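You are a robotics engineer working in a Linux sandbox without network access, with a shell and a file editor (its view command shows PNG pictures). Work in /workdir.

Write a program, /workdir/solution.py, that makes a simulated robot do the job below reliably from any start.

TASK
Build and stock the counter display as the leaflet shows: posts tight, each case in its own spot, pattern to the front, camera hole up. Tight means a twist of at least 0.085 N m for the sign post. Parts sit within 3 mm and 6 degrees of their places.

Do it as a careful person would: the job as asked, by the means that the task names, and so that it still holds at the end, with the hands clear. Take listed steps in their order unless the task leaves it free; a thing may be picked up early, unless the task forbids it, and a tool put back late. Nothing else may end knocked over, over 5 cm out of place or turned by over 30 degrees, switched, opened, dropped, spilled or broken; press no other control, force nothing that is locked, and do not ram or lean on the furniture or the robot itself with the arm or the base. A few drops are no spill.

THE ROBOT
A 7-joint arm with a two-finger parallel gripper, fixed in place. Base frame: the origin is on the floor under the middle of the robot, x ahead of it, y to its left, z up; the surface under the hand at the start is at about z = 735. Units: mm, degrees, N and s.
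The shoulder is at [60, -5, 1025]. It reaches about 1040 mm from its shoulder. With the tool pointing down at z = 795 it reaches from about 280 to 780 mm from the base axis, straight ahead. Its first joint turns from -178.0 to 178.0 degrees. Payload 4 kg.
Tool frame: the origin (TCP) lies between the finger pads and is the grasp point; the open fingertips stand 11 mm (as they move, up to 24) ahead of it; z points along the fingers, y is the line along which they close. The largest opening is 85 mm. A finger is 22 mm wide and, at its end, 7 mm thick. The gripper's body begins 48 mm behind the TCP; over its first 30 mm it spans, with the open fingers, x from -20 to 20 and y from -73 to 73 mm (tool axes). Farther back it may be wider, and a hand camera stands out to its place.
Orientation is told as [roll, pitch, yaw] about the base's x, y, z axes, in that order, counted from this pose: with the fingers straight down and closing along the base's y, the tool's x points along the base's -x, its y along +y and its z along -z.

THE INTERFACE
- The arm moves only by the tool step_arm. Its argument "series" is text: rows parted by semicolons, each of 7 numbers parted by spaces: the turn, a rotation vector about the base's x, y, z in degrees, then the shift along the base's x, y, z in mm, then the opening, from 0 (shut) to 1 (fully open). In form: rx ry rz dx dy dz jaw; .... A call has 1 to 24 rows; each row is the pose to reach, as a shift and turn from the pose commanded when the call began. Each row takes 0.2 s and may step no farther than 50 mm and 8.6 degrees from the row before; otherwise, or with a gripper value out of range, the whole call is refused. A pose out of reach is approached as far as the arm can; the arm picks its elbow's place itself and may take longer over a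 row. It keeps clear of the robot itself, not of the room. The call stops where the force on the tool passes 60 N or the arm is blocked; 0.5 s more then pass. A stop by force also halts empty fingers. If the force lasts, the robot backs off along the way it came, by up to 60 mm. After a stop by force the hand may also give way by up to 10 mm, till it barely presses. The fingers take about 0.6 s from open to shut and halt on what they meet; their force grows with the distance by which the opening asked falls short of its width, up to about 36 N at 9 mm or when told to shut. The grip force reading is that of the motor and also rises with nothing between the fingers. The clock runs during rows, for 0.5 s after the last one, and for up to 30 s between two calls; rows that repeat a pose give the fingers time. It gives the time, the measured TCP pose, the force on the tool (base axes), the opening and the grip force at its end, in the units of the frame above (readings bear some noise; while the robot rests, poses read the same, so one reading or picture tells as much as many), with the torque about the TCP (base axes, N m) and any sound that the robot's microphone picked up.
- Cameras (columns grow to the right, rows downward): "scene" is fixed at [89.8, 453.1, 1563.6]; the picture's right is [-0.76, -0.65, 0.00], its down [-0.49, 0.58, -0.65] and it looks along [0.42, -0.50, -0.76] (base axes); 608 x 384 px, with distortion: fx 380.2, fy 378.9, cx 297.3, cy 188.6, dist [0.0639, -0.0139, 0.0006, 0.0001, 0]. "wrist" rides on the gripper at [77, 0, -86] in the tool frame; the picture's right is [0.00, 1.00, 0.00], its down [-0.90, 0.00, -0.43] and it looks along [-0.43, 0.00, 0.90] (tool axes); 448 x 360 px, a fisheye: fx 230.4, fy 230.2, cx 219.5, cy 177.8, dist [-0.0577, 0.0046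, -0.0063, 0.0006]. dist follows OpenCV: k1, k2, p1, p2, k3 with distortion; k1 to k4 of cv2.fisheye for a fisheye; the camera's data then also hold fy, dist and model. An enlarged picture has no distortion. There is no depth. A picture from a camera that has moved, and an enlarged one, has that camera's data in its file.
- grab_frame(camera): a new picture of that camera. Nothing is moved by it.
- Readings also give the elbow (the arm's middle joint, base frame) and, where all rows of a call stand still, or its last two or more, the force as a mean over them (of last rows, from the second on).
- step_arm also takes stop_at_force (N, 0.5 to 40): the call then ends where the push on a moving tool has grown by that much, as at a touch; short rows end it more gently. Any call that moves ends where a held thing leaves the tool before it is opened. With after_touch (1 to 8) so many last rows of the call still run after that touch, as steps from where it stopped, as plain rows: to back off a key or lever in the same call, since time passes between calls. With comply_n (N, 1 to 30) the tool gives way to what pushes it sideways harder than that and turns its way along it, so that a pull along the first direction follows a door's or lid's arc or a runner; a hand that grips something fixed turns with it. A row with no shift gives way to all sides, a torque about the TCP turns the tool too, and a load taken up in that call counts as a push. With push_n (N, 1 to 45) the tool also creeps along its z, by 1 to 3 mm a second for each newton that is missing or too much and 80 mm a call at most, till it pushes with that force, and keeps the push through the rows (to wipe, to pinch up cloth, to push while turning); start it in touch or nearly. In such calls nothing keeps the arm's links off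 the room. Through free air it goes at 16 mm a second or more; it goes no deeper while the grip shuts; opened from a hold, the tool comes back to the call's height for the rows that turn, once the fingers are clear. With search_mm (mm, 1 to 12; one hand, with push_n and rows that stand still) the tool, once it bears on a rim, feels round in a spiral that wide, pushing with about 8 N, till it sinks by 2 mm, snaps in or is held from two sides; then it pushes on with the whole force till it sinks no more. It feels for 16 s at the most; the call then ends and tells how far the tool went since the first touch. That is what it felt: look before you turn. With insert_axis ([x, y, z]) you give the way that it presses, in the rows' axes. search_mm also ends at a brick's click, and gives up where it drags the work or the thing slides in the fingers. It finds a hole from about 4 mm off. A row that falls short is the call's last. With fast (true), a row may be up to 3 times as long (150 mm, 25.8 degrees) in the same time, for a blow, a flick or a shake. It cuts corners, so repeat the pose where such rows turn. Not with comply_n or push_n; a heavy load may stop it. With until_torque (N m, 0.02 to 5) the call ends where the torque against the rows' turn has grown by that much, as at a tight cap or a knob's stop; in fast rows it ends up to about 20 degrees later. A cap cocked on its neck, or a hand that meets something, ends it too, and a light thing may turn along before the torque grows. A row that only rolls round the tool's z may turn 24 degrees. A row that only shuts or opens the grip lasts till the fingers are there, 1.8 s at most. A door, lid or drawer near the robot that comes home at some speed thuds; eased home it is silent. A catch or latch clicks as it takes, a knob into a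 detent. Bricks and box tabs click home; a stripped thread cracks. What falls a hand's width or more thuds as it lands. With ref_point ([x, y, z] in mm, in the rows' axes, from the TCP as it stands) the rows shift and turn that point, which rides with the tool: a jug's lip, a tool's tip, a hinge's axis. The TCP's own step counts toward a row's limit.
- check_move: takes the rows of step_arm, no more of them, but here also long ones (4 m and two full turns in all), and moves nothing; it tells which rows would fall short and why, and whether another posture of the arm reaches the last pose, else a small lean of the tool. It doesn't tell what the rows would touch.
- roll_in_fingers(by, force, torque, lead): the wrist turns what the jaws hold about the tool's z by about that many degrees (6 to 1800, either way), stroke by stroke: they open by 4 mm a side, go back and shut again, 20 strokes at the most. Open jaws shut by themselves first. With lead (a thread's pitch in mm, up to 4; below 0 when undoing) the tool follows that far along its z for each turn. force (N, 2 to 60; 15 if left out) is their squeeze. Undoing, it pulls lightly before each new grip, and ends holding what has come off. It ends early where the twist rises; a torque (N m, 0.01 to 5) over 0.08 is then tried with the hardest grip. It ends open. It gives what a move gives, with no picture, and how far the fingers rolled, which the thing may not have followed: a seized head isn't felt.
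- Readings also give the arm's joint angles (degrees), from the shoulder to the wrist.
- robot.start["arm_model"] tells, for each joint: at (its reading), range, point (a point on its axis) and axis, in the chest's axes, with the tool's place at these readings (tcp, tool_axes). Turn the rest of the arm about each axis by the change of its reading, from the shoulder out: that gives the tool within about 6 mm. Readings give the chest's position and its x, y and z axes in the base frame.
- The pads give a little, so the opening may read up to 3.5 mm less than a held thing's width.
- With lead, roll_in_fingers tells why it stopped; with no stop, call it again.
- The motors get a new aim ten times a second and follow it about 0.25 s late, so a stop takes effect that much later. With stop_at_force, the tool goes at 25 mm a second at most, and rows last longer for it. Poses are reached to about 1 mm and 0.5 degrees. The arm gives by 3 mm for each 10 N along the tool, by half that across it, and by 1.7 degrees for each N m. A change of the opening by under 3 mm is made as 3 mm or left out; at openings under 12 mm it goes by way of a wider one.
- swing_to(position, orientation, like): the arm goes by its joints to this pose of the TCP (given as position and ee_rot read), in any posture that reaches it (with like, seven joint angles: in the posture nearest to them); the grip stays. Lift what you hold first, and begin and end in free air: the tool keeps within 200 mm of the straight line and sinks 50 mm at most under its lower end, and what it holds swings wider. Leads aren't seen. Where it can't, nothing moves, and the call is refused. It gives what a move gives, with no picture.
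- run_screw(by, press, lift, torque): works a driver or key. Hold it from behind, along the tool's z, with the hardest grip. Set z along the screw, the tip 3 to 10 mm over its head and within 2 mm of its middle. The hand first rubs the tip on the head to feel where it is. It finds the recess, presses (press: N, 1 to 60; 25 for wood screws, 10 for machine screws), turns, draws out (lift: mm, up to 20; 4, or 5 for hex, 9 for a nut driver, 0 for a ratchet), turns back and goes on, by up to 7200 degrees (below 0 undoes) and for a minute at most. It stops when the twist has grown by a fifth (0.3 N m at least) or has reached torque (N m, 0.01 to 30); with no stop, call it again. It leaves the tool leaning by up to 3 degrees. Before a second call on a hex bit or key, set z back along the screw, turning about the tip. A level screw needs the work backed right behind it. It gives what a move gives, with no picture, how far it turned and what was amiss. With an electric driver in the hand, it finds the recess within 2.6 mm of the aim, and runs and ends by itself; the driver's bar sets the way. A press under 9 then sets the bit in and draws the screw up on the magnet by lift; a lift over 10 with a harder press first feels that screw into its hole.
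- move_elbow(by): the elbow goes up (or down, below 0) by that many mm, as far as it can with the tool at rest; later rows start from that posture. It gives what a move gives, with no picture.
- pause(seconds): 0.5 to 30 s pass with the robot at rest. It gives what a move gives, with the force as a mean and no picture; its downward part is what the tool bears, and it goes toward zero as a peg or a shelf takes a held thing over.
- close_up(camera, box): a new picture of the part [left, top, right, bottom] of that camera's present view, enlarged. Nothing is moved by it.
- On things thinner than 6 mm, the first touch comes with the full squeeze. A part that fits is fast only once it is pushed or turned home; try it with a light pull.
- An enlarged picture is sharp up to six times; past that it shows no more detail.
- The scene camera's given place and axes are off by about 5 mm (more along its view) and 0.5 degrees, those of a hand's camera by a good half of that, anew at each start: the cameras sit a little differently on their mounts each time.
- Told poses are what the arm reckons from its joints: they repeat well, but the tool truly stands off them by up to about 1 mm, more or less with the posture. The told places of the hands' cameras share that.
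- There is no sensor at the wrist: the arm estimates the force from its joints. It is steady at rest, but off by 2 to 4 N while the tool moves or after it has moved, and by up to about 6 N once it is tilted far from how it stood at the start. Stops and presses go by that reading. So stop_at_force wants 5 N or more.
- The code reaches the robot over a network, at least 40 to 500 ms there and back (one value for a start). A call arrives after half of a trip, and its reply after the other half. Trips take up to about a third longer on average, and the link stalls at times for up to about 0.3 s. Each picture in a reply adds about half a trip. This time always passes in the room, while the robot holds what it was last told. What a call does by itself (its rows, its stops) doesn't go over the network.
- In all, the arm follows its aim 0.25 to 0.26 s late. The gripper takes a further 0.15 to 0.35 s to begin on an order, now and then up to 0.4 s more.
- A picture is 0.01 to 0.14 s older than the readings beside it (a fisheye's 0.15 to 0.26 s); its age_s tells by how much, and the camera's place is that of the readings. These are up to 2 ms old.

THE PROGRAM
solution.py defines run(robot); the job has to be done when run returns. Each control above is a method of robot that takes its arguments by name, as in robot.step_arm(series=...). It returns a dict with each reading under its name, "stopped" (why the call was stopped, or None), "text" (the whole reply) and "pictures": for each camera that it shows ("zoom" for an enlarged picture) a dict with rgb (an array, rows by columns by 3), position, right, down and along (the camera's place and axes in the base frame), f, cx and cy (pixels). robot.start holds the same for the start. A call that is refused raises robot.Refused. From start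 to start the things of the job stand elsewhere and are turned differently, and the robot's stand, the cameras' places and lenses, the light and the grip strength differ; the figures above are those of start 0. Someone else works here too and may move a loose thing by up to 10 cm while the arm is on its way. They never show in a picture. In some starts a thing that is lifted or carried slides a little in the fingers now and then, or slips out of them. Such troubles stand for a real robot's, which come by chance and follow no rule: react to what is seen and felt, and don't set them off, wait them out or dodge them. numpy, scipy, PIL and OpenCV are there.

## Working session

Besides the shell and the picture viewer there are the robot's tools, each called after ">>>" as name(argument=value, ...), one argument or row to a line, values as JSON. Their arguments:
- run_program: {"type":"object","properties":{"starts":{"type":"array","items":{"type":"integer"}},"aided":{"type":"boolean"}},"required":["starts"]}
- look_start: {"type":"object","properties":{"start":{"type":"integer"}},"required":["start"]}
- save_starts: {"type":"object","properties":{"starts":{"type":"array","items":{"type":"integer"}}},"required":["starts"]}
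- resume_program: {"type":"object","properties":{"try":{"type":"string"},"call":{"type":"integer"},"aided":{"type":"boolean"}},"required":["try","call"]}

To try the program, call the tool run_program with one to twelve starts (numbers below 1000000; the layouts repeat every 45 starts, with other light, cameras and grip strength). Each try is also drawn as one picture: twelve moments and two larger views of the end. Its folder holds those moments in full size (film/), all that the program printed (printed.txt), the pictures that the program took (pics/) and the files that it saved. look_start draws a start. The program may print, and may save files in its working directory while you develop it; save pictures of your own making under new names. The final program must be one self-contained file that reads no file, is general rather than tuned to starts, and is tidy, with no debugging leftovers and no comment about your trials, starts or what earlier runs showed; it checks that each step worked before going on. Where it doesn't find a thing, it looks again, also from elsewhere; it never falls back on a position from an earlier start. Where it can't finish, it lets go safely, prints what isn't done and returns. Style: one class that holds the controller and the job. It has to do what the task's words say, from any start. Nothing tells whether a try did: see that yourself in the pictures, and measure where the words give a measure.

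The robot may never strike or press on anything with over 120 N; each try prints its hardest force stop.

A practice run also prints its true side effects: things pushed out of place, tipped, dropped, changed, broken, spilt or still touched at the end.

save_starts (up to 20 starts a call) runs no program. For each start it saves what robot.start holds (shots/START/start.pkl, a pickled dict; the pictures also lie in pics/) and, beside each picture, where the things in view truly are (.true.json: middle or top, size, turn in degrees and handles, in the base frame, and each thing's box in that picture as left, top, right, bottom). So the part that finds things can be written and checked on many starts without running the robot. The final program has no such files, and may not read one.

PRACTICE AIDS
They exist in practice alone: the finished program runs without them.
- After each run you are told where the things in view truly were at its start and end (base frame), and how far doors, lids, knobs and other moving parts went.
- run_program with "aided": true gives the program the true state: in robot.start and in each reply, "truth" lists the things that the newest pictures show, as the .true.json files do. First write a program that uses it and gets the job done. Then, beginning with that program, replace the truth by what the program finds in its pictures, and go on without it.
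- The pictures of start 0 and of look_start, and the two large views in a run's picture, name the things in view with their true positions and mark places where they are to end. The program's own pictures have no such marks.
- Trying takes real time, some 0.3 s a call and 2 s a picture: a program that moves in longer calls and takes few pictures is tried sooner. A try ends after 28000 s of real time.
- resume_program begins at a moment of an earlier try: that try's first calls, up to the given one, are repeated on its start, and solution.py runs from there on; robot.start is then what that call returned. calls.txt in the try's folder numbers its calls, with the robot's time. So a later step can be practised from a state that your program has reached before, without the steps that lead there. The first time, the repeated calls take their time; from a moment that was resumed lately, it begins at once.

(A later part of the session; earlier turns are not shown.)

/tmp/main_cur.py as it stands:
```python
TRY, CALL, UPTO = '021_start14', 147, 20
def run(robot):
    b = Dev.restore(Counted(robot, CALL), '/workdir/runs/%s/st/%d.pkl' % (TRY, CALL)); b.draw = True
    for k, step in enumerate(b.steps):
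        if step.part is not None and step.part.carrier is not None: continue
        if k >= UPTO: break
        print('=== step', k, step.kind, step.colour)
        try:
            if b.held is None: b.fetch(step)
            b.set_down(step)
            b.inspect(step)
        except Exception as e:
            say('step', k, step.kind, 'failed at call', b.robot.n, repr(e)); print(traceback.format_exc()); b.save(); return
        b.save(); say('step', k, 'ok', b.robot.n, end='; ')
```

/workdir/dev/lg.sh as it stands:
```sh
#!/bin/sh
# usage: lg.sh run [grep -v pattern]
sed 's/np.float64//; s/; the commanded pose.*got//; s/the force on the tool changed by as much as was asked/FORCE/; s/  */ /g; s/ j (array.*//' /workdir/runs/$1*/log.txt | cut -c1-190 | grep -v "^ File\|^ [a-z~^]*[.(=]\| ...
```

```bash
cd /workdir/dev; ./lg.sh 023_start1/ "fit#\|taken\|lined\|sank, left -*[01]\.\|inspected\|let go\|take " | cut -c1-170 | sed -n 2,200p; grep "taken" ../runs/023_start14/log.txt | awk '{printf "%s ", $3}'
```

```text
13.9 13.9 45.9 18.0 45.9 24.1 24.1 24.1 24.1 24.1 24.1 4.8 11.2 11.2 11.6 11.2 11.6 11.2 59.8 59.8 sed: can't read /workdir/runs/023_start1/*/log.txt: No such file or directory
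```

View /workdir/runs/023_start1/film.png

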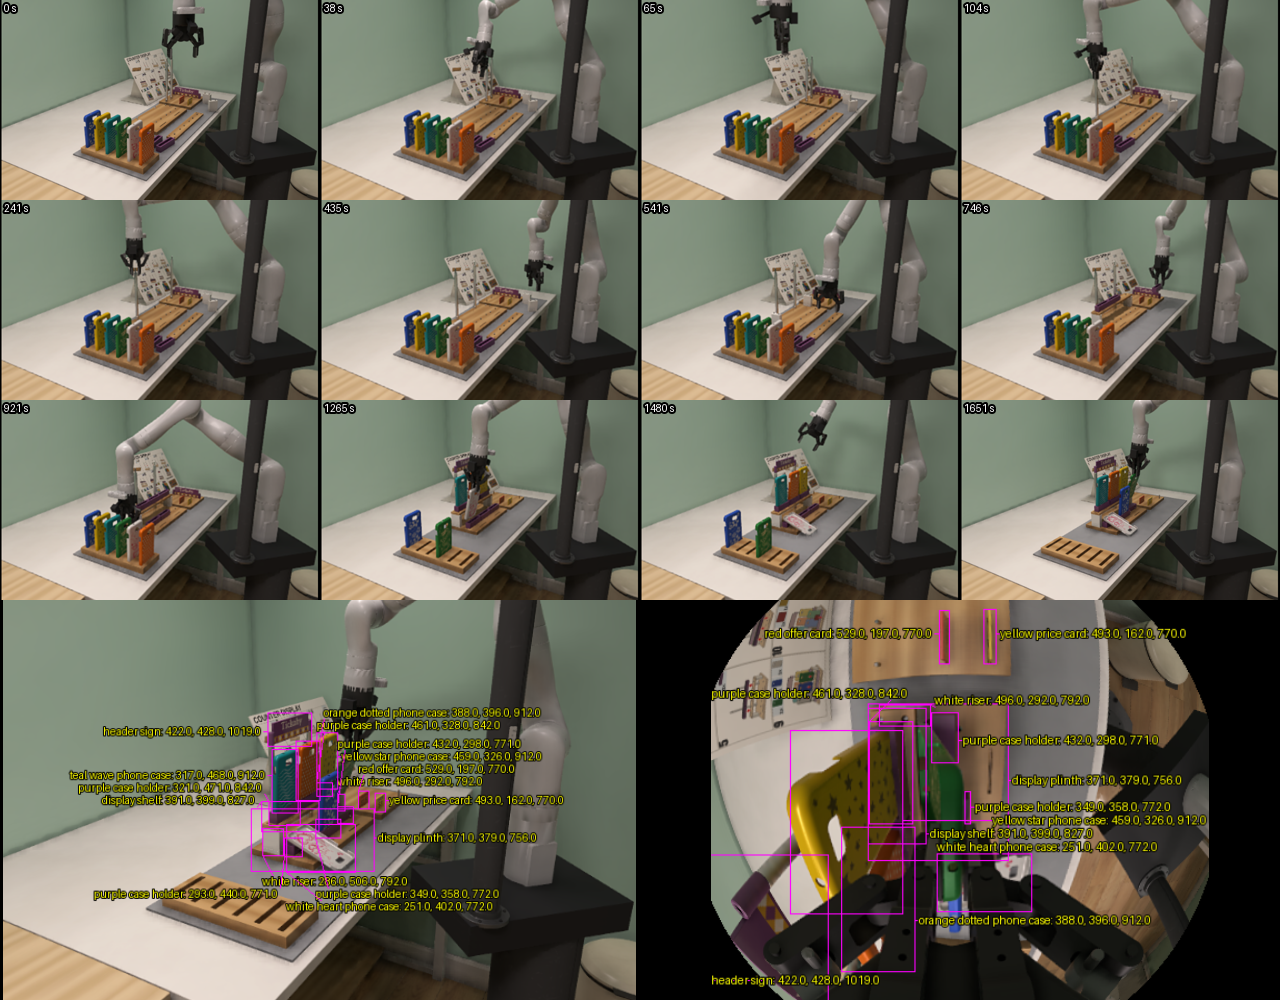

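```bash
cd /workdir/dev; ls; ls src; wc -l src/*; cat lg.sh mk.sh go.sh; ls ../runs | tail -20
```

```text
__pycache__
ef.py
ex.py
go.sh
he0.pkl
kin.py
lg.sh
lib.py
m1.py
m2.py
m3.py
m4.py
m5.py
mk.sh
off.py
p1.py
p2.py
p3.py
p4.py
p5.py
p6.py
src
t1.py
t2.py
tools.py
a_geom.py
b_shapes.py
c_vision.py
d_job.py
e_class.py
f_1find.py
f_2plan.py
f_3act.py
f_4job.py
harness.py
main_all.py
main_collect.py
main_photo.py
main_post.py
main_post2.py
main_prep.py
main_steps.py
main_x.py
  157 src/a_geom.py
   99 src/b_shapes.py
  150 src/c_vision.py
   71 src/d_job.py
  300 src/e_class.py
  170 src/f_1find.py
   59 src/f_2plan.py
  145 src/f_3act.py
   28 src/f_4job.py
  102 src/harness.py
   17 src/main_all.py
   17 src/main_collect.py
   23 src/main_photo.py
   16 src/main_post.py
   34 src/main_post2.py
    6 src/main_prep.py
   13 src/main_steps.py
    7 src/main_x.py
 1414 total
#!/bin/sh
# usage: lg.sh run [grep -v pattern]
sed 's/np.float64//; s/; the commanded pose.*got//; s/the force on the tool changed by as much as was asked/FORCE/; s/  */ /g; s/ j (array.*//' /workdir/runs/$1*/log.txt | cut -c1-190 | grep -v "^ File\|^ [a-z~^]*[.(=]\|^ *~\|^Traceback\|saved at\|^$" | grep -v "${2:-XXXX}"
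#!/bin/sh
# usage: mk.sh main.py  -> solution.py
cd /workdir/dev/src
cat a_geom.py b_shapes.py c_vision.py d_job.py e_class.py f_*.py harness.py > ../lib.py 2>/dev/null
[ -n "$1" ] && cat ../lib.py $1 > /workdir/solution.py
python -c "import ast;ast.parse(open('/workdir/solution.py').read())"
#!/bin/sh
# usage: go.sh try call upto [main]
cd /workdir/dev/src
(echo "TRY, CALL, UPTO = '$1', $2, $3"; cat ${4:-main_steps.py}) > /tmp/main_cur.py
../mk.sh /tmp/main_cur.py
009_start4
009_start7
009_start9
010_start0
010_start14
010_start9
011_start0
012_start0
013_start0
014_start0
015_start0
016_start0
017_start0
018_start0
019_start0
020_start0
021_start14
022_start14
023_start1
023_start14
```

```bash
cd /workdir/dev/src; cat a_geom.py b_shapes.py d_job.py
```

```text
"""Builds and stocks the counter display in the order of its leaflet.

The wrist camera is calibrated on the plinth. Every part is found by its colour and outline and is
measured by laying a model of its edges on close-ups: before it is taken, in the hand just above
its seat, and after it is let go. Grips and routes are chosen against a box model of the bench.
Lengths are in mm and angles in degrees. A part's x runs along its length, its y to its back.
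"""
from contextlib import suppress
from itertools import product
from types import SimpleNamespace

import cv2
import numpy as np
from numpy.linalg import inv, norm
from scipy.optimize import least_squares, linear_sum_assignment
from scipy.spatial import ConvexHull
from scipy.spatial.transform import Rotation

DOWN = np.diag([-1.0, 1.0, -1.0, 1.0])
UP = np.array([0.0, 0.0, 1.0])
UPPER_ARM, FOREARM, WRIST = 420.8, 314.3, 309.4
FULL_OPENING = 85.0
BENCH, MAT = 735.0, 741.0


# ---------------------------------------------------------------- poses and boxes

def pose(shift=(0, 0, 0), turn=(0, 0, 0)):
    """The 4 x 4 pose (or a stack of them) of a shift and a rotation vector."""
    shift, turn = np.broadcast_arrays(np.array(shift, float), np.array(turn, float))
    out = np.tile(np.eye(4), shift.shape[:-1] + (1, 1))
    out[..., :3, :3] = Rotation.from_rotvec(np.radians(turn)).as_matrix()
    out[..., :3, 3] = shift
    return out


def turn_of(frame):
    return Rotation.from_matrix(frame[..., :3, :3]).as_rotvec(degrees=True)


def raised(frame, by):
    return pose((0, 0, by)) @ frame


def levelled(frame, height):
    """The pose stood upright at a height."""
    return pose((*frame[:2, 3], height), np.degrees(np.arctan2(frame[1, 0], frame[0, 0])) * UP)


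def apply(frame, points):
    return np.asarray(points, float) @ frame[:3, :3].T + frame[:3, 3]


def unit(vectors):
    return vectors / (norm(vectors, axis=-1, keepdims=True) + 1e-12)


def dot(a, b):
    return (a * b).sum(-1)


def angle(a, b):
    return np.degrees(np.arccos(np.clip(dot(unit(a), unit(b)), -1, 1)))


def coordinates(tool, near):
    """Place, lean about x and y, and yaw of a tool pose; the yaw is counted nearest to near."""
    lean = unit(np.cross(-UP, tool[:3, 2])) * angle(-UP, tool[:3, 2])
    level = pose(turn=-lean) @ tool @ DOWN
    yaw = np.degrees(np.arctan2(level[1, 0], level[0, 0]))
    return np.r_[tool[:3, 3], lean[:2], yaw + 360 * round((near - yaw) / 360)]


def tool_pose(coords):
    coords = np.array(coords, float)
    return pose(coords[..., :3], coords[..., 3:] * (1, 1, 0)) @ pose(turn=coords[..., 3:] * UP) @ DOWN


def box(low, high):
    """A box as five rows: its three axes, its middle and its half sides."""
    low, high = np.array(low, float), np.array(high, float)
    return np.vstack([np.eye(3), (low + high) / 2, np.abs(high - low) / 2])


def moved(frame, boxes):
    """The boxes as seen from outside a frame, or from outside each of a stack of frames."""
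    frame = frame[..., None, :, :]
    rows = boxes[:, :4] @ np.swapaxes(frame[..., :3, :3], -1, -2)
    rows[..., 3, :] += frame[..., :3, 3]
    return np.concatenate([rows, np.broadcast_to(boxes[:, 4:], rows[..., :1, :].shape)], -2)


def clearance(frames, moving, fixed, enough=25.0):
    """For each frame, the least gap between the boxes that ride on it and the fixed ones."""
    riding = moved(frames, moving)
    spans = [(np.abs(b[..., :3, :]) * b[..., 4, :, None]).sum(-2) for b in (riding, fixed)]
    apart = np.abs(riding[:, :, None, 3] - fixed[:, 3]) - spans[0][:, :, None] - spans[1]
    frame, i, j = np.nonzero(apart.max(-1) < enough)
    a, b = riding[frame, i], fixed[j]
    crossed = np.cross(a[:, :3, None], b[:, None, :3]).reshape(-1, 9, 3)
    crossed = np.where(norm(crossed, axis=2, keepdims=True) > 1e-3, unit(crossed), UP)
    axes = np.concatenate([a[:, :3], b[:, :3], crossed], 1)
    gaps = np.abs(dot(axes, (a - b)[:, None, 3]))
    for side in (a, b):
        gaps -= dot(np.abs(axes @ np.swapaxes(side[:, :3], 1, 2)), side[:, None, 4])
    least = np.full(len(frames), enough)
    np.minimum.at(least, frame, gaps.max(1))
    return least


def hidden(points, eye, boxes, pad=0.0, behind_only=False):
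    """Which points the boxes hide from the eye."""
    origin = dot(boxes[:, :3], (eye - boxes[:, 3])[:, None])
    ray = np.einsum('mij,nj->nmi', boxes[:, :3], points - eye) + 1e-9
    half = np.maximum(boxes[:, 4] + pad, 0.01)
    a, b = (-half - origin) / ray, (half - origin) / ray
    enter, leave = np.minimum(a, b).max(2), np.maximum(a, b).min(2)
    return ((enter < leave) & (enter > 0) & ((leave if behind_only else enter) < 1)).any(1)


# ---------------------------------------------------------------- the hand

def fingertip(opening):
    """How far the fingertips stand ahead of the TCP."""
    return np.sqrt(57.5 ** 2 - (opening / 2 - 5.7) ** 2) - 33


def link(a, b, width, radius=6.0):
    """The box of a finger link between two joints given as (y, z)."""
    a, b = np.r_[0.0, a], np.r_[0.0, b]
    along = unit(b - a)
    half = width, radius, (norm(b - a) + radius) / 2
    return np.array([(1, 0, 0), np.cross(along, (1, 0, 0)), along, (a + b) / 2, half])


def drum(radius, low, high):
    bar = box((-radius, -0.41 * radius, low), (radius, 0.41 * radius, high))
    return list(moved(pose(turn=np.outer([0, 45, 90, 135], UP)), bar[None])[:, 0])


def hand_boxes(opening):
    """The gripper, its camera and the wrist in the tool frame."""
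    pad, tip = opening / 2, fingertip(opening)
    knuckle = (pad + 25.2, tip - 50.5)
    crank = (np.interp(opening, (0, 12, 24, 85), (55, 57.5, 59.5, 62)),
             np.interp(opening, (0, 12, 24, 85), (-63, -66, -70, -87)))
    finger = np.array([box((-11, pad, tip - 37.5), (11, pad + 7, tip)),
                       box((-7.5, pad + 7, tip - 46), (7.5, pad + 13.3, tip - 6.5)),
                       link((pad + 8, tip - 38), knuckle, 13), link(knuckle, crank, 13),
                       link(crank, (30.6, -93), 17.5), link((13.2, -77.5), (pad + 7.5, tip - 44), 19.5)])
    body = [box((-14, -28, -70), (14, 28, -48)), box((-26, -42, -102), (26, 42, -70)),
            box((-52, -17, -120), (0, 17, -84)), box((0, -15, -130), (55, 15, -98)),
            box((62, -14, -120), (98, 14, -82)), box((0, -47, -180), (77, 47, -142))]
    return np.array([*finger, *moved(pose(turn=(0, 0, 180)), finger), *body,
                     *drum(38, -142, -100), *drum(46, -260, -142), box((-60, -60, -360), (60, 60, -260))])


# ---------------------------------------------------------------- the parts

def oblong(x, y, z, at=(0, 0)):
    return np.array([(-x, -y, z), (x, -y, z), (x, y, z), (-x, y, z)], float) + (*at, 0)


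def ring(radius, z, at=(0, 0), sides=24):
    turns = np.arange(sides) * 2 * np.pi / sides
    return np.c_[at[0] + radius * np.cos(turns), at[1] + radius * np.sin(turns), np.full(sides, z)]


def block(x, y, low, high, at=(0, 0)):
    return np.vstack([oblong(x, y, low, at), oblong(x, y, high, at)])


def rod(at, *profile):
    return np.vstack([ring(radius, z, at) for radius, z in profile])


def pin(x, y, foot):
    return rod((x, y), (3, foot), (3, foot + 5), (1.9, foot + 7))


def rounded(x, low, high, radius, y, inset=0.0):
    """An upright oblong with round corners."""
    turns = np.radians(np.arange(0, 91, 15))
    arc = (radius - inset) * np.c_[np.cos(turns), np.sin(turns)]
    top = np.vstack([arc + (x - radius, 0), (arc * (-1, 1))[::-1] - (x - radius, 0)])
    rim = np.vstack([top + (0, high - radius), (0, low + radius) - top])
    return np.c_[rim[:, 0], np.full(len(rim), y), rim[:, 1]]


def solid_edges(points):
    hull = ConvexHull(points)
    normals = hull.equations[:, :3]
    return [(*points[np.intersect1d(hull.simplices[i], hull.simplices[j])], normals[i], normals[j])
            for i, near in enumerate(hull.neighbors) for j in near
            if i < j and normals[i] @ normals[j] < 0.9999]


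def shape(solids, details=(), openings=(), step=2.0, most=200, bulk=None, **facts):
    """A model: boxes round its convex solids, and points on its edges with both face normals."""
    edges = [edge for points in (*solids, *details) for edge in solid_edges(points)]
    for loop in openings:
        face = unit(np.cross(loop[1] - loop[0], loop[2] - loop[1]))
        edges += [(a, b, face, face) for a, b in zip(loop, np.roll(loop, 1, 0))]
    samples, owed = [], 0.0
    for a, b, one, other in edges:
        count, owed = divmod(owed + min(norm(b - a) / step, most), 1)
        samples += [(a + (b - a) * (k + 0.5) / count, unit(b - a), one, other) for k in range(int(count))]
    solids = solids if bulk is None else [*solids, bulk]
    boxes = np.array([box(points.min(0), points.max(0)) for points in solids])
    every = np.vstack(solids)
    corners = np.array(list(product(*zip(every.min(0), every.max(0)))))
    return SimpleNamespace(edges=np.array(samples), boxes=boxes, corners=corners, step=step, **facts)


SIDES = (-1, 1)
COLUMNS = (-100.4, 0.0, 100.4)
HOLDER_PINS = [x + 28 * side for x in COLUMNS for side in SIDES]
FRONT_ROW, BACK_ROW, POST_ROW, CARD_ROW = -30.0, 28.0, 71.0, -68.0
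RISER_X, POST_X, CARD_X = 150.4, 85.0, 75.0
RISER_TOP, SHELF_TOP, HOLDER_FLOOR, SHOULDER, SLOT_DEPTH = 60.0, 10.0, 6.0, 234.5, 10.0

SHAPES = {
    'plinth': shape(
        [block(160, 85, -16, 0)],
        [pin(x, FRONT_ROW, 0) for x in HOLDER_PINS]
        + [pin(RISER_X * i, BACK_ROW + 13 * j, 0) for i, j in product(SIDES, SIDES)]
        + [rod((POST_X * i, POST_ROW), (3, 0), (3, 13), (2.3, 14)) for i in SIDES],
        [oblong(30.7, 2, 0, (CARD_X * i, CARD_ROW)) for i in SIDES], step=3.0, face=(160, 85, 0)),
    'tray': shape([block(100, 100, -16, 0)], step=3.0, face=(100, 100, 0)),
    'rack': shape([block(54, 145, -21, 0)], step=3.0, face=(54, 145, 0)),
    'post': shape(
        [rod((0, 0), (6.9, 16), (6.9, SHOULDER)), rod((0, 0), (3, SHOULDER), (3, SHOULDER + 19), (1.2, SHOULDER + 22))],
        [], [ring(8.8, 16)], step=0.8, most=30, face=(7, 7, SHOULDER), bulk=block(9, 9, 0, 16)),
    'riser': shape([block(23, 9, 0, RISER_TOP)], [pin(13 * i, 0, RISER_TOP) for i in SIDES],
                   step=1.5, face=(23, 9, RISER_TOP)),
    'shelf': shape(
        [block(160, 22.75, 0, SHELF_TOP)], [pin(x, 0, SHELF_TOP) for x in HOLDER_PINS],
        [ring(3.6, SHELF_TOP, (RISER_X * i, 13 * j)) for i, j in product(SIDES, SIDES)],
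        face=(160, 23, SHELF_TOP)),
    'holder': shape([block(47.3, 11.75, 0, 26)], [], [oblong(43.8, 6.55, 26)], face=(47.3, 11.75, 26)),
    'sign': shape(
        [block(77.5, 2.5, 0, 50)] + [rod((POST_X * i, 0), (7.5, 0), (7.5, 30)) for i in SIDES], [],
        [ring(4, 30, (POST_X * i, 0)) for i in SIDES], face=(77.5, 2.5, 50)),
    'case': shape(
        [np.vstack([rounded(42.7, 0, 149, 12, y, inset)
                    for y, inset in ((5.7, 0), (-1.2, 0), (-3, 0.35), (-4.4, 1.3), (-5.35, 2.8), (-5.7, 4.5))])],
        [], [ring(3, 149, (-9.4, 0))], face=(42.7, 5.7, 149)),
    'card': shape([block(30, 1.5, 0, 46)], step=1.5, face=(30, 1.5, 46)),
}

# Bounds of log(red / green) and log(blue / green).
TINTS = {'wood': (0.1, 0.48, -0.75, -0.15), 'purple': (0.12, 1.2, 0.1, 1.2), 'white': (-0.12, 0.12, -0.15, 0.15),
         'orange': (0.5, 1.6, -3.0, -0.45), 'yellow': (-0.05, 0.4, -3.0, -0.75), 'red': (0.55, 2.5, -0.45, 0.15),
         'green': (-3.0, -0.3, -2.0, -0.22), 'teal': (-3.0, -0.3, -0.2, 0.22), 'blue': (-3.0, -0.1, 0.35, 3.0)}


# ---------------------------------------------------------------- the job

def handling(depth, entry, turns=(0, 180), yaws=(0, 180), offsets=(0,), leans=(0,), cants=(0,), shorts=(0.4,),
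             pick_cants=(0,), squeeze=12.0):
    """How a kind of part may be held and set down.

    depth: how far the fingertips reach below its top. entry: how far above its seat it meets its pins or slot.
    turns: the ways round in which it fits. yaws, offsets, leans: of the hand on the part.
    cants, shorts: how far it may be tipped, and how far above its seat it may be, when it is let go.
    """
    return SimpleNamespace(**locals())


def both_ways(*values):
    return (0, *values, *(-value for value in values))


HANDLING = {
    'post': handling(36, 14, turns=range(0, 360, 15), yaws=range(0, 360, 30)),
    'riser': handling(20, 7, yaws=(0, 90, 180, 270)),
    'shelf': handling(8.3, 7, offsets=both_ways(12, 24), leans=both_ways(6), pick_cants=both_ways(3, 6)),
    'holder': handling(13, 7, offsets=both_ways(12, 24), leans=both_ways(7, 14), cants=both_ways(4, 8, 10, 12)),
    'sign': handling(22, 24, turns=(0,)),
    'case': handling(14, 20, turns=(0,), offsets=both_ways(10, 20), leans=both_ways(7, 14),
                     cants=both_ways(2, 3.5, 5), shorts=(1, 5)),
    'card': handling(16, SLOT_DEPTH, turns=(0,), yaws=(90, 270), leans=both_ways(17, 22, 28, 36, 44),
                     cants=both_ways(3, 6), shorts=(1.5,), squeeze=2.0),
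}


def leaflet():
    """The leaflet's steps: kind, colour, seat on the plinth, and the earlier steps whose parts carry it."""
    steps = []

    def add(kind, colour, place, on=(), yaw=0):
        steps.append(SimpleNamespace(kind=kind, colour=colour, seat=pose(place, yaw * UP), on=list(on), part=None))
        return steps[-1]

    deck = RISER_TOP + SHELF_TOP
    posts = [add('post', None, (POST_X * side, POST_ROW, 0)) for side in SIDES]
    risers = [add('riser', 'white', (RISER_X * side, BACK_ROW, 0), yaw=90) for side in SIDES]
    shelf = add('shelf', 'wood', (0, BACK_ROW, RISER_TOP), risers)
    back = [add('holder', 'purple', (x, BACK_ROW, deck), [shelf]) for x in COLUMNS]
    front = [add('holder', 'purple', (x, FRONT_ROW, 0)) for x in COLUMNS]
    add('sign', 'purple', (0, POST_ROW, SHOULDER), posts)
    for holder, colour in zip(back + front, CASE_COLOURS):
        add('case', colour, holder.seat[:3, 3] + HOLDER_FLOOR * UP, [holder])
    for side, colour in zip(SIDES, ('yellow', 'red')):
        add('card', colour, (CARD_X * side, CARD_ROW, -SLOT_DEPTH))
    return steps


CASE_COLOURS = ('teal', 'orange', 'yellow', 'white', 'blue', 'green')
# What the tray holds, on its own pins and in its own slots.
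TRAY = [('post', None, pose((-80, 60, 0))), ('post', None, pose((-20, 60, 0))),
        ('sign', 'purple', pose((60, 0, 0), -90 * UP)),
        ('card', 'yellow', pose((-55, -75, -SLOT_DEPTH))), ('card', 'red', pose((-55, -25, -SLOT_DEPTH)))]
RACK = [('case', None, pose((0, y, -15))) for y in range(-125, 126, 50)]
LOOSE = {'shelf': ('wood', 1), 'riser': ('white', 2), 'holder': ('purple', 6)}
# How far a part may be off from where it is expected: shifts and turns in its own frame.
SPREADS = {'post': (1, 1, 0.7, 0.7, 0.7, 0.01), 'sign': (1.5, 1.5, 1, 1.5, 0.5, 1), 'card': (1.5, 1.5, 1, 4, 0.5, 1),
           'case': (1.5, 1.5, 1.2, 2, 0.4, 1), 'riser': (2, 2, 2, 2, 2, 2), 'shelf': (2, 2, 1.5, 0.3, 0.5, 1),
           'holder': (2.5, 2.5, 3, 2.5, 2.5, 2)}
LET_GO = 7.0
THREAD, PITCH, TIGHT = 6.0, 1.25, 0.13
NUDGES = [(0, 0), (0, 0), (0, 0.9), (0, -0.9), (0.9, 0), (-0.9, 0)]
SURVEY_LEVEL = 1100.0
LOOK_LEANS = [(0, 0)] + [lean for by in (15, -15, 30, -30) for lean in ((by, 0), (0, by))]
GOOD_FIT, SURE_FIT = 0.6, 0.76
```

```bash
cd /workdir/dev/src; cat c_vision.py e_class.py
```

```text
# ---------------------------------------------------------------- pictures

def project(view, points):
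    local = apply(inv(view.camera), points)
    off = np.hypot(local[..., 0], local[..., 1]) + 1e-9
    if view.dist is None:
        scale = 1 / np.maximum(local[..., 2], 1e-3)
    else:
        slant = np.arctan2(off, local[..., 2])
        bent = np.minimum(slant, 1.2) ** 2
        scale = slant * np.polyval(np.r_[view.dist[::-1], 1], bent) / off
    return view.centre + view.focal * local[..., :2] * scale[..., None]


def inside(view, pixels, margin=3):
    return ((pixels > margin) & (pixels < np.array(view.image.shape[1::-1]) - 1 - margin)).all(-1)


def sample(view, pixels):
    return cv2.remap(view.image, np.clip(pixels, -9, 999).astype(np.float32), None, cv2.INTER_CUBIC,
                     borderMode=cv2.BORDER_REPLICATE)


def tinted(colours, name):
    red, green, blue = np.moveaxis(np.log(np.maximum(colours, 0) + 8), -1, 0)
    r0, r1, b0, b1 = TINTS[name]
    return (r0 < red - green) & (red - green < r1) & (b0 < blue - green) & (blue - green < b1) & (green > 3.4)


def plan_view(view, level, middle, reach, cell):
    """The picture as it would lie on a level plane, and where it covers that plane."""
    ticks = np.arange(-round(reach / cell), round(reach / cell) + 1) * cell
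    x, y = np.meshgrid(middle[0] + ticks, middle[1] + ticks)
    pixels = project(view, np.dstack([x, y, np.full_like(x, level)]))
    return sample(view, pixels), inside(view, pixels, 1)


def spot(view, face, colour, foot, middle, reach, count):
    """Likely poses of an upright part, from the colour and the four sides of its top face."""
    cell = float(np.clip(face[1] / 8, 1.3, 3.0))
    image, covered = plan_view(view, foot + face[2], middle, reach + face[0], cell)
    image = cv2.GaussianBlur(image, (0, 0), 0.7)
    slopes = [cv2.Sobel(np.log(np.maximum(image, 0) + 25), -1, *d) / 8 for d in ((1, 0), (0, 1))]
    layers = np.dstack([dot(slopes[0], slopes[0]), dot(slopes[1], slopes[1]), dot(*slopes), tinted(image, colour)])
    layers = (layers * covered[..., None]).astype(np.float32)
    size, mid = len(layers), len(layers) // 2
    long, short = round(face[0] / cell), round(face[1] / cell)
    peaks = []
    for yaw in np.arange(0, 180, np.clip(130 / long, 2.5, 6)):
        back = cv2.getRotationMatrix2D((mid, mid), float(yaw), 1.0)
        xx, yy, xy, tint = cv2.split(cv2.warpAffine(layers, back, (size, size)))
        c, s = back[0, :2]
        along = np.sqrt(np.abs(c * c * xx + s * s * yy + 2 * c * s * xy))
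        across = np.sqrt(np.abs(xx + yy - along ** 2))
        sides = []
        for own, other, axis, offset, span in ((along, across, 1, long, (1, 2 * short - 1)),
                                               (across, along, 0, short, (2 * long - 1, 1))):
            edge = np.maximum(own - 1.5 * other, 0)
            edge = cv2.blur(cv2.dilate(edge / (edge + 0.03), np.ones((3, 3))), span)
            sides += [np.roll(edge, offset * side, axis) for side in SIDES]
        score = (np.prod(np.array(sides) + 0.1, 0) ** 0.25 - 0.1) * cv2.blur(tint, (2 * long - 1, 2 * short - 1))
        for row, column in np.argwhere((score == cv2.dilate(score, np.ones((7, 7)))) & (score > 0.22)):
            place = back[:, :2].T @ (column - mid, row - mid) * cell
            peaks.append((score[row, column], *(place + middle[:2]), yaw))
    found = []
    for _, x, y, yaw in sorted(peaks, reverse=True):
        if len(found) < count and all(norm(other[:2, 3] - (x, y)) > face[1] + 3 for other in found):
            found.append(pose((x, y, foot), yaw * UP))
    return found


def edge_profiles(view, points, tangents, reach):
    """Edge strength in the picture across each model edge, and the way in which a point's pixel moves."""
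    pixels = project(view, points)
    along = unit(project(view, points + 0.05 * tangents) - pixels)
    across = along[:, ::-1] * (1, -1)
    slope = np.stack([dot(project(view, points + 0.05 * axis) - pixels, across) / 0.05 for axis in np.eye(3)], 1)
    ticks = np.arange(-2 * reach - 3, 2 * reach + 4) / 2
    line = pixels[:, None] + ticks[:, None] * across[:, None]
    colours = np.mean([sample(view, line + k * along[:, None]) for k in (-2, -0.7, 0.7, 2)], 0)
    strength = norm(colours[:, 4:] - colours[:, :-4], axis=2) / 2
    left, mid, right = strength[:, :-2], strength[:, 1:-1], strength[:, 2:]
    peak = (mid >= left) & (mid > right) & (mid > 1.8) & inside(view, line[:, 3:-3], 1)
    offsets = ticks[3:-3] + 0.25 * (left - right) / np.minimum(left - 2 * mid + right, -1e-6)
    return peak * mid, offsets, slope


def nearest_edges(view, points, tangents, gate):
    """For each model point: how far off (mm) the picture's edge lies, which way, and how surely."""
    scale = view.focal[0] / norm(points - view.camera[:3, 3], axis=1)
    gates = np.maximum(gate * scale, 1.3)
    peaks, offsets, slope = edge_profiles(view, points, tangents, int(gates.max() * 1.5) + 1)
    votes = np.sqrt(peaks) * np.exp(-(offsets / gates[:, None]) ** 2) * (np.abs(offsets) < 1.5 * gates[:, None])
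    best = np.arange(len(points)), votes.argmax(1)
    gain = norm(slope, axis=1)
    trust = (votes[best] > 0) * peaks[best] / (peaks[best] + 3) / (0.12 ** 2 + (0.3 / gain) ** 2)
    return offsets[best] / gain, slope / gain[:, None], trust, gates / gain


def leverage(frame, points, directions):
    """How far the points move along their directions for each shift and turn of a frame."""
    local = directions @ frame[:3, :3]
    return np.c_[local, np.radians(np.cross(apply(inv(frame), points), local))]


def robust_step(rows, offsets, trust, gates, so_far, spread):
    """The least-squares step that brings the edges together, heedless of stray matches."""
    step, prior = np.zeros(len(spread)), 1 / np.array(spread, float) ** 2
    for power in (1, 1, 2, 2):
        weights = trust / (1 + (2.5 * (rows @ step - offsets) / gates) ** 2) ** power
        step = np.linalg.solve(rows.T @ (rows * weights[:, None]) + np.diag(prior),
                               rows.T @ (weights * offsets) - prior * so_far)
    return step


def edge_maps(view, radius):
    """For each of eight directions, the strongest edge of that direction within a radius of each pixel."""
    if not view.maps:
        dx, dy = (cv2.Sobel(view.image, -1, *d) / 8 for d in ((1, 0), (0, 1)))
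        xx, yy, xy = dot(dx, dx), dot(dy, dy), dot(dx, dy)
        turns = np.arange(8, dtype=np.float32)[:, None, None] * np.float32(np.pi / 4)
        across = np.sqrt(np.abs((xx + yy - (xx - yy) * np.cos(turns)) / 2 - xy * np.sin(turns)))
        strength = np.maximum(across - np.roll(across, 4, 0) - 0.5, 0)
        view.maps[0] = strength / (strength + 5)
    if radius not in view.maps:
        spot_ = np.ones((2 * (radius // 2) + 1,) * 2)
        view.maps[radius] = np.array([cv2.GaussianBlur(cv2.dilate(layer, spot_), (0, 0), radius / 2)
                                      for layer in view.maps[0]])
    return view.maps[radius]


def wide_step(view, points, tangents, frame, spread):
    """The shift and turn, out of many tried within the spread, that puts most model edges on edges."""
    points, tangents = points[::len(points) // 350 + 1], tangents[::len(points) // 350 + 1]
    pixels = project(view, points)
    along = project(view, points + 0.05 * tangents) - pixels
    layers = np.rint(np.arctan2(along[:, 1], along[:, 0]) * 8 / np.pi).astype(int) % 8
    motion = np.array([project(view, apply(frame @ pose(step[:3], step[3:]) @ inv(frame), points)) - pixels
                       for step in np.diag(spread) / 10]) * 10
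    scale = np.sqrt((motion ** 2).sum(axis=(0, 2)).mean())
    chance, best = np.random.default_rng(0), np.zeros((1, 6))
    for width in (1.3, 0.6, 0.3, 0.15, 0.07):
        maps = edge_maps(view, 2 ** int(np.clip(np.log2(0.4 * width * scale), 0, 4)))
        tries = np.vstack([best, best[chance.integers(len(best), size=1500)] + width * chance.normal(size=(1500, 6))])
        at = np.clip(np.rint(pixels + np.tensordot(tries, motion, 1)), 0, np.array(maps.shape[:0:-1]) - 1).astype(int)
        scores = maps[layers, at[..., 1], at[..., 0]].mean(1) - 0.003 * dot(tries, tries)
        best = tries[np.argsort(-scores)[:int(200 * width)]]
    return best[0] * spread


class DisplayBuilder:
    """The controller and the job. A step that goes wrong raises RuntimeError and is tried again."""

    def __init__(self, robot):
        self.robot = robot
        self.reading = robot.start
        self.opening = FULL_OPENING
        self.steps = leaflet()
        self.parts = []
        self.plinth = self.tray = self.rack = self.held = None
        self.deck = MAT + 16
        self.grip = np.eye(4)
        self.keep_out = [box((-1500, -1500, 0), (1500, 1500, MAT))]
        points = np.array(robot.start['arm_model']['point'])
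        self.shoulder = robot.start['chest position'] + np.r_[points[0, :2], points[1, 2]] @ robot.start['chest axes']
        self.keep_out.append(box(self.shoulder - (50, 50, 400), self.shoulder + 50))
        self.mount_error = np.eye(4)
        self.lens = self.as_view(robot.start['pictures']['wrist'])
        self.mount = inv(self.tool) @ self.lens.camera

    # ------------------------------------------------------------ the arm

    @property
    def tool(self):
        turn = Rotation.from_euler('xyz', self.reading['ee_rot'], degrees=True).as_rotvec(degrees=True)
        return pose(self.reading['position'], turn) @ DOWN

    def bearing(self, points):
        offset = points - self.shoulder
        return np.degrees(np.arctan2(offset[..., 1], offset[..., 0]))

    def posture(self, tools):
        """Joint angles with the elbow up, and the strain: 0 for an easy pose, over 1 for one out of reach."""
        pointing = tools[..., :3, 2]
        wrist = tools[..., :3, 3] - WRIST * pointing
        line, reach = unit(wrist - self.shoulder), norm(wrist - self.shoulder, axis=-1, keepdims=True)
        out = np.clip((UPPER_ARM ** 2 - FOREARM ** 2 + reach ** 2) / (2 * reach), -UPPER_ARM, UPPER_ARM)
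        upper = out * line + np.sqrt(UPPER_ARM ** 2 - out ** 2) * unit(UP - line * line[..., 2:])
        fore = wrist - self.shoulder - upper
        bend = angle(fore, pointing)
        roll = np.degrees(np.arctan2(dot(fore, tools[..., :3, 1]), dot(fore, tools[..., :3, 0])))
        pitch = angle(upper, UP) * np.sign(dot(upper[..., :2], line[..., :2]))
        joints = np.stack([self.bearing(wrist), pitch, 0 * bend, angle(upper, fore), 0 * bend, bend, roll], -1)
        reach = reach[..., 0]
        strain = np.max([(258 - reach) / 20, (reach - 700) / 28, (bend - 104) / 10, (np.abs(roll) - 155) / 18], 0)
        return joints, np.maximum(strain, 0)

    def unwound(self, tool, roll=None):
        """A tool pose's coordinates, with the yaw counted as the last joint has to turn for it."""
        joints = self.posture(tool)[0]
        return coordinates(tool, joints[0] + 180 + (joints[6] if roll is None else roll))

    def here(self):
        return self.unwound(self.tool, self.reading['joint angles'][6])

    def command(self, name, **arguments):
        try:
            self.reading = getattr(self.robot, name)(**arguments)
        except self.robot.Refused as refusal:
            raise RuntimeError(f'{name} was refused: {refusal}') from None
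        return self.reading['stopped']

    def send(self, shifts, turns, **options):
        rows = [(*turn, *shift, self.opening / FULL_OPENING) for shift, turn in zip(shifts, turns)]
        return self.command('step_arm', series=';'.join(' '.join(f'{v:.3f}' for v in row) for row in rows), **options)

    def follow(self, start, goal, pace, **options):
        """Goes straight from one set of coordinates to another, at about pace mm a row. Tells what stopped it."""
        rows = max(norm((goal - start)[:3]) / pace, norm((goal - start)[3:]) / min(5.0, 0.4 * pace))
        legs = int(rows / 21) + 1
        share = np.linspace(0, 1, int(rows / legs) + 2)
        if not options:
            share = share ** 2 * (3 - 2 * share)
        for leg in range(legs):
            tools = tool_pose(start + np.outer((leg + np.r_[share, 1, 1]) / legs, goal - start))
            stop = self.send(tools[1:, :3, 3] - tools[0, :3, 3], turn_of(tools[1:] @ inv(tools[0])), **options)
            if stop:
                return stop
        return None

    def slide(self, goal, pace=8.0, **options):
        """A short straight move. Tells what stopped it."""
        start = self.here()
        return self.follow(start, coordinates(goal, start[5]), pace, **options)

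    def move(self, goal, pace=8.0):
        """A short straight move that nothing should stop."""
        stop = self.slide(goal, pace)
        if stop:
            raise RuntimeError(f'a move was stopped: {stop}')

    def trim(self, goal):
        """Comes down to a pose, always by the same run-up, until the lag of the joints is allowed for."""
        point = (0, 0, 0) if self.held is None else self.grip[:3, 3]
        aside = unit(np.cross(UP, goal[:3, 3] - self.shoulder))
        run_up = np.outer((1.5, 1.5, 0, 0, 0, 0, 0, 0), aside) + np.outer((8, 8, 7, 5, 3, 1.5, 0, 0), UP)
        self.move(raised(goal, 8))
        for repeat in range(5):
            miss = apply(goal, point) - apply(self.tool, point)
            if repeat and norm(miss[:2]) < 0.35:
                break
            stop = self.send(miss + run_up, 0 * run_up)
            if stop:
                raise RuntimeError(f'a move was stopped: {stop}')

    def sink(self, goal, pace, force):
        """Goes down to a pose, or until a touch, with no turn. Tells how far above it the tool stays."""
        point = (0, 0, 0) if self.held is None else self.grip[:3, 3]
        way = apply(goal, point) - apply(self.tool, point)
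        shares = np.r_[np.linspace(0, 1, min(int(norm(way) / pace), 21) + 2)[1:], 1]
        self.send(np.outer(shares, way), np.zeros((len(shares), 3)), stop_at_force=force)
        return (self.tool - goal)[2, 3]

    def set_jaws(self, opening):
        self.opening = float(np.clip(opening, 0, FULL_OPENING))
        self.send(np.zeros((2, 3)), np.zeros((2, 3)))

    # ------------------------------------------------------------ routes

    def obstacles(self, *but):
        boxes = [moved(part.pose, part.shape.boxes) for part in self.parts
                 if not any(part is other for other in but)]
        return np.concatenate([self.keep_out, *boxes])

    def load(self):
        """The boxes that ride on the tool."""
        hand = hand_boxes(self.reading['grip_width'])
        return hand if self.held is None else np.concatenate([hand, moved(self.grip, self.held.shape.boxes)])

    def routes(self, start, goal):
        """Ways from start to goal: up, across (perhaps by way of the display's front) and down."""
        ways = [[start, goal]]
        detours = [] if self.plinth is None else apply(self.plinth.pose, list(product((-260, 0, 260), (-110, -190), [0])))
        for rise in (0, 25, 50, 90, 140, 200, 270, 350):
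            levels = [(start[2] + rise, goal[2] + rise), (max(start[2], goal[2]) + rise,) * 2]
            for leave, arrive in levels:
                a, b = np.r_[start[:2], leave, start[3:]], np.r_[goal[:2], arrive, goal[3:]]
                ways.append([start, a, b, goal])
                for place, share in product([a, b, *detours], (0, 0.5, 1)):
                    ways.append([start, a, np.r_[place[:2], max(leave, arrive), (a + share * (b - a))[3:]], b, goal])
        for way in map(np.array, ways):
            way = way[np.r_[True, norm(np.diff(way, axis=0), axis=1) > 1e-6]]
            yield norm(np.diff(way, axis=0) * (1, 1, 1, 3, 3, 1), axis=1), way

    def best_route(self, start, goal):
        load, obstacles = self.load(), self.obstacles(self.held)
        ends = tool_pose([start, goal])
        least_gap = min(4.0, *np.maximum(clearance(ends, load, obstacles) - 0.5, (-np.inf, -2.0)))
        most_strain = max(1.0, self.posture(ends)[1].max() + 0.05)
        best, best_cost = None, np.inf
        for lengths, way in sorted(self.routes(start, goal), key=lambda route: route[0].sum() + 25 * len(route[0])):
            cost = lengths.sum() + 25 * len(lengths)
            if cost >= best_cost:
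                break
            tools = tool_pose(np.vstack([np.linspace(a, b, int(length / 10) + 2)
                                         for a, b, length in zip(way, way[1:], lengths)]))
            strain = self.posture(tools)[1]
            if strain.max() > most_strain:
                continue
            gaps = clearance(tools, load, obstacles)
            cost += 0.15 * ((25 - gaps) ** 2).sum() + 15 * (strain ** 2).sum()
            if gaps.min() >= least_gap and cost < best_cost:
                best, best_cost = way, cost
        return best

    def travel(self, goal):
        """Goes to a pose by a route that keeps the hand and what it holds clear of the bench."""
        start, goal = self.here(), self.unwound(goal)
        if norm(goal - start) < 0.3:
            return
        way = self.best_route(start, goal)
        if way is None:
            raise RuntimeError('there is no free route')
        for corner in way[1:]:
            stop = self.follow(coordinates(self.tool, start[5]), corner, 30.0 if self.held is None else 18.0)
            if stop:
                raise RuntimeError(f'the way was stopped: {stop}')
            start = corner
            if abs(self.reading['joint angles'][2]) > 30 and abs(self.reading['joint angles'][6]) < 140:
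                self.command('move_elbow', by=150)

    def raise_elbow(self):
        """Rises over the bench and takes up the posture that the planning assumes."""
        self.move(raised(self.tool, max(0.0, SURVEY_LEVEL + 20 - self.tool[2, 3])), 25.0)
        bearing = float(self.bearing(self.tool[:3, 3]))
        for aside, reach, roll in product((0, 20, -20), (400, 450), (0, 60, -60, 120, -120)):
            if abs(self.reading['joint angles'][2]) < 20 and self.reading['joint angles'][1] > 0:
                return
            place = apply(pose(self.shoulder, (bearing + aside) * UP), (reach, 0, SURVEY_LEVEL + 20 - self.shoulder[2]))
            yaw = (bearing + aside + roll) % 360 - 180
            with suppress(RuntimeError):
                self.command('swing_to', position=place.tolist(), orientation=[0.0, 0.0, yaw],
                             like=self.posture(tool_pose((*place, 0, 0, yaw)))[0].tolist())

    # ------------------------------------------------------------ looking

    def as_view(self, picture):
        left, _, right = np.linalg.svd(np.c_[picture['right'], picture['down'], picture['along']])
        told = pose(picture['position'])
        told[:3, :3] = left @ right
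        return SimpleNamespace(
            told=told, camera=told @ self.mount_error, centre=np.array([picture['cx'], picture['cy']]),
            focal=np.array([picture['f'], picture.get('fy', picture['f'])]),
            dist=np.array(picture['dist']) if picture.get('model') == 'fisheye' else None,
            image=cv2.GaussianBlur(np.asarray(picture['rgb'], np.float32), (0, 0), 0.7), maps={},
            hand=moved(self.tool, hand_boxes(self.reading['grip_width'])))

    def wide_view(self):
        return self.as_view(self.robot.grab_frame(camera='wrist')['pictures']['wrist'])

    def close_view(self, points, margin=10):
        """A close-up that takes in the points."""
        self.lens.camera = self.tool @ self.mount @ self.mount_error
        pixels = project(self.lens, points)
        size = np.array(self.lens.image.shape[1::-1])
        half = np.clip(np.ptp(np.clip(pixels, 0, size), axis=0).max() / 2 + margin, 38, 125)
        middle = np.clip((pixels.min(0) + pixels.max(0)) / 2, half + 1, size - half - 1)
        frame = np.r_[middle - half, middle + half].astype(int).tolist()
        return self.as_view(self.robot.close_up(camera='wrist', box=frame)['pictures']['zoom'])

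    def vantage(self, point, distance, used=(), lowest=0.0, subject=None):
        """A free pose nearby from which the camera looks down on a point, away from the used poses."""
        eye_in_tool, obstacles = self.mount[:3, 3], self.obstacles(self.held)
        options = []
        for yaw, lean, stretch in product(range(0, 360, 30), LOOK_LEANS, (1, 1.2, 1.5, 1.9)):
            tool = tool_pose((0, 0, 0, *lean, yaw))
            sight = pose(turn=(0, -10, 0))[:3, 2] * distance * stretch
            tool[:3, 3] = point - tool[:3, :3] @ (eye_in_tool + sight)
            options.append((tool, 0.6 * norm(lean) + 40 * (stretch - 1)))
        tools, costs = map(np.array, zip(*options))
        joints, strain = self.posture(tools)
        eyes = (tools @ self.mount)[:, :3, 3]
        costs += 0.08 * np.abs(joints[:, 6] - self.reading['joint angles'][6]) + 0.3 * angle(eyes - point, UP)
        costs += 30 * strain ** 2 + 1e3 * (strain > 0.8) + 1e3 * (tools[:, 2, 3] < lowest)
        costs += 1e3 * (clearance(tools, self.load(), obstacles) < 20)
        costs += 60 * hidden(eyes, point + 5 * UP, self.obstacles(self.held, subject), 4.0)
        for other in used:
            costs += np.maximum(30 - angle(eyes - point, (other @ self.mount)[:3, 3] - point), 0) * 3
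        if costs.min() >= 1e3:
            raise RuntimeError('there is no place to look from')
        return tools[costs.argmin()]

    def outline(self, view, members, change):
        """Points, tangents and weights of the members' edges that the view shows."""
        eye, found, strangers = view.camera[:3, 3], [], self.obstacles(*members)[1:]
        for part in members:
            frame, edges = change @ part.pose, part.shape.edges
            sight = unit(apply(inv(frame), eye) - edges[:, 0])
            one, other = dot(sight, edges[:, 2]) > 0.07, dot(sight, edges[:, 3]) > 0.07
            fold = dot(edges[:, 2], edges[:, 3])
            edges = edges[np.where((fold < 0.8) | (fold > 0.99999), one | other, one ^ other)]
            points = apply(frame, edges[:, 0])
            shown = inside(view, project(view, points), 5) & ~hidden(points, eye, view.hand, 1.0)
            shown &= ~hidden(points, eye, moved(frame, part.shape.boxes), -0.2, True)
            others = [moved(change @ other.pose, other.shape.boxes) for other in members if other is not part]
            shown &= ~hidden(points, eye, np.concatenate([strangers, *others]), -0.7)
            found.append(np.c_[points, edges[:, 1] @ frame[:3, :3].T, np.full(len(points), part.shape.step / 15)][shown])
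        found = np.vstack(found)
        stride = len(found) // 700 + 1
        return found[::stride, :3], found[::stride, 3:6], found[::stride, 6] * stride

    def fit(self, views, members, spread, frame=None, search=True):
        """The move that lays the members' edges on the views, and the share of the edges that it found."""
        frame = members[0].pose if frame is None else frame
        spread, total = np.array(spread, float), np.zeros(6)
        if search:
            points, tangents, _ = self.outline(views[0], members, np.eye(4))
            if len(points) > 12:
                total = wide_step(views[0], points, tangents, frame, spread)
        change = frame @ pose(total[:3], total[3:]) @ inv(frame)
        outlines = [(view, inv(change), *self.outline(view, members, change)) for view in views]
        outlines = [outline for outline in outlines if len(outline[2]) > 12]
        if not outlines:
            return np.eye(4), 0.0
        for gate in (1.6, 1.0, 0.7, 0.5, 0.5):
            matches = []
            for view, back, points, tangents, weights in outlines:
                points, tangents = apply(change @ back, points), tangents @ (change @ back)[:3, :3].T
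                offsets, directions, trust, gates = nearest_edges(view, points, tangents, gate)
                matches.append((leverage(change @ frame, points, directions), offsets, trust * weights, gates))
            rows, offsets, trust, gates = map(np.concatenate, zip(*matches))
            total += robust_step(rows, offsets, trust, gates, total, spread)
            change = frame @ pose(total[:3], total[3:]) @ inv(frame)
        return change, float(np.mean((trust > 0) & (np.abs(offsets) < 0.8 * gates)))

    def family(self, part):
        """The part and all that it carries."""
        return [part] + [member for other in self.parts if other.carrier is part for member in self.family(other)]

    def shift(self, part, change):
        for member in self.family(part):
            member.pose = change @ member.pose

    def measure(self, part, views, spread, whole=False, least=GOOD_FIT, **options):
        """Brings a part's pose up to date from the views, if they show it."""
        change, share = self.fit(views, self.family(part) if whole else [part], spread, **options)
        if share >= least:
            self.shift(part, change)
        return share >= least
```

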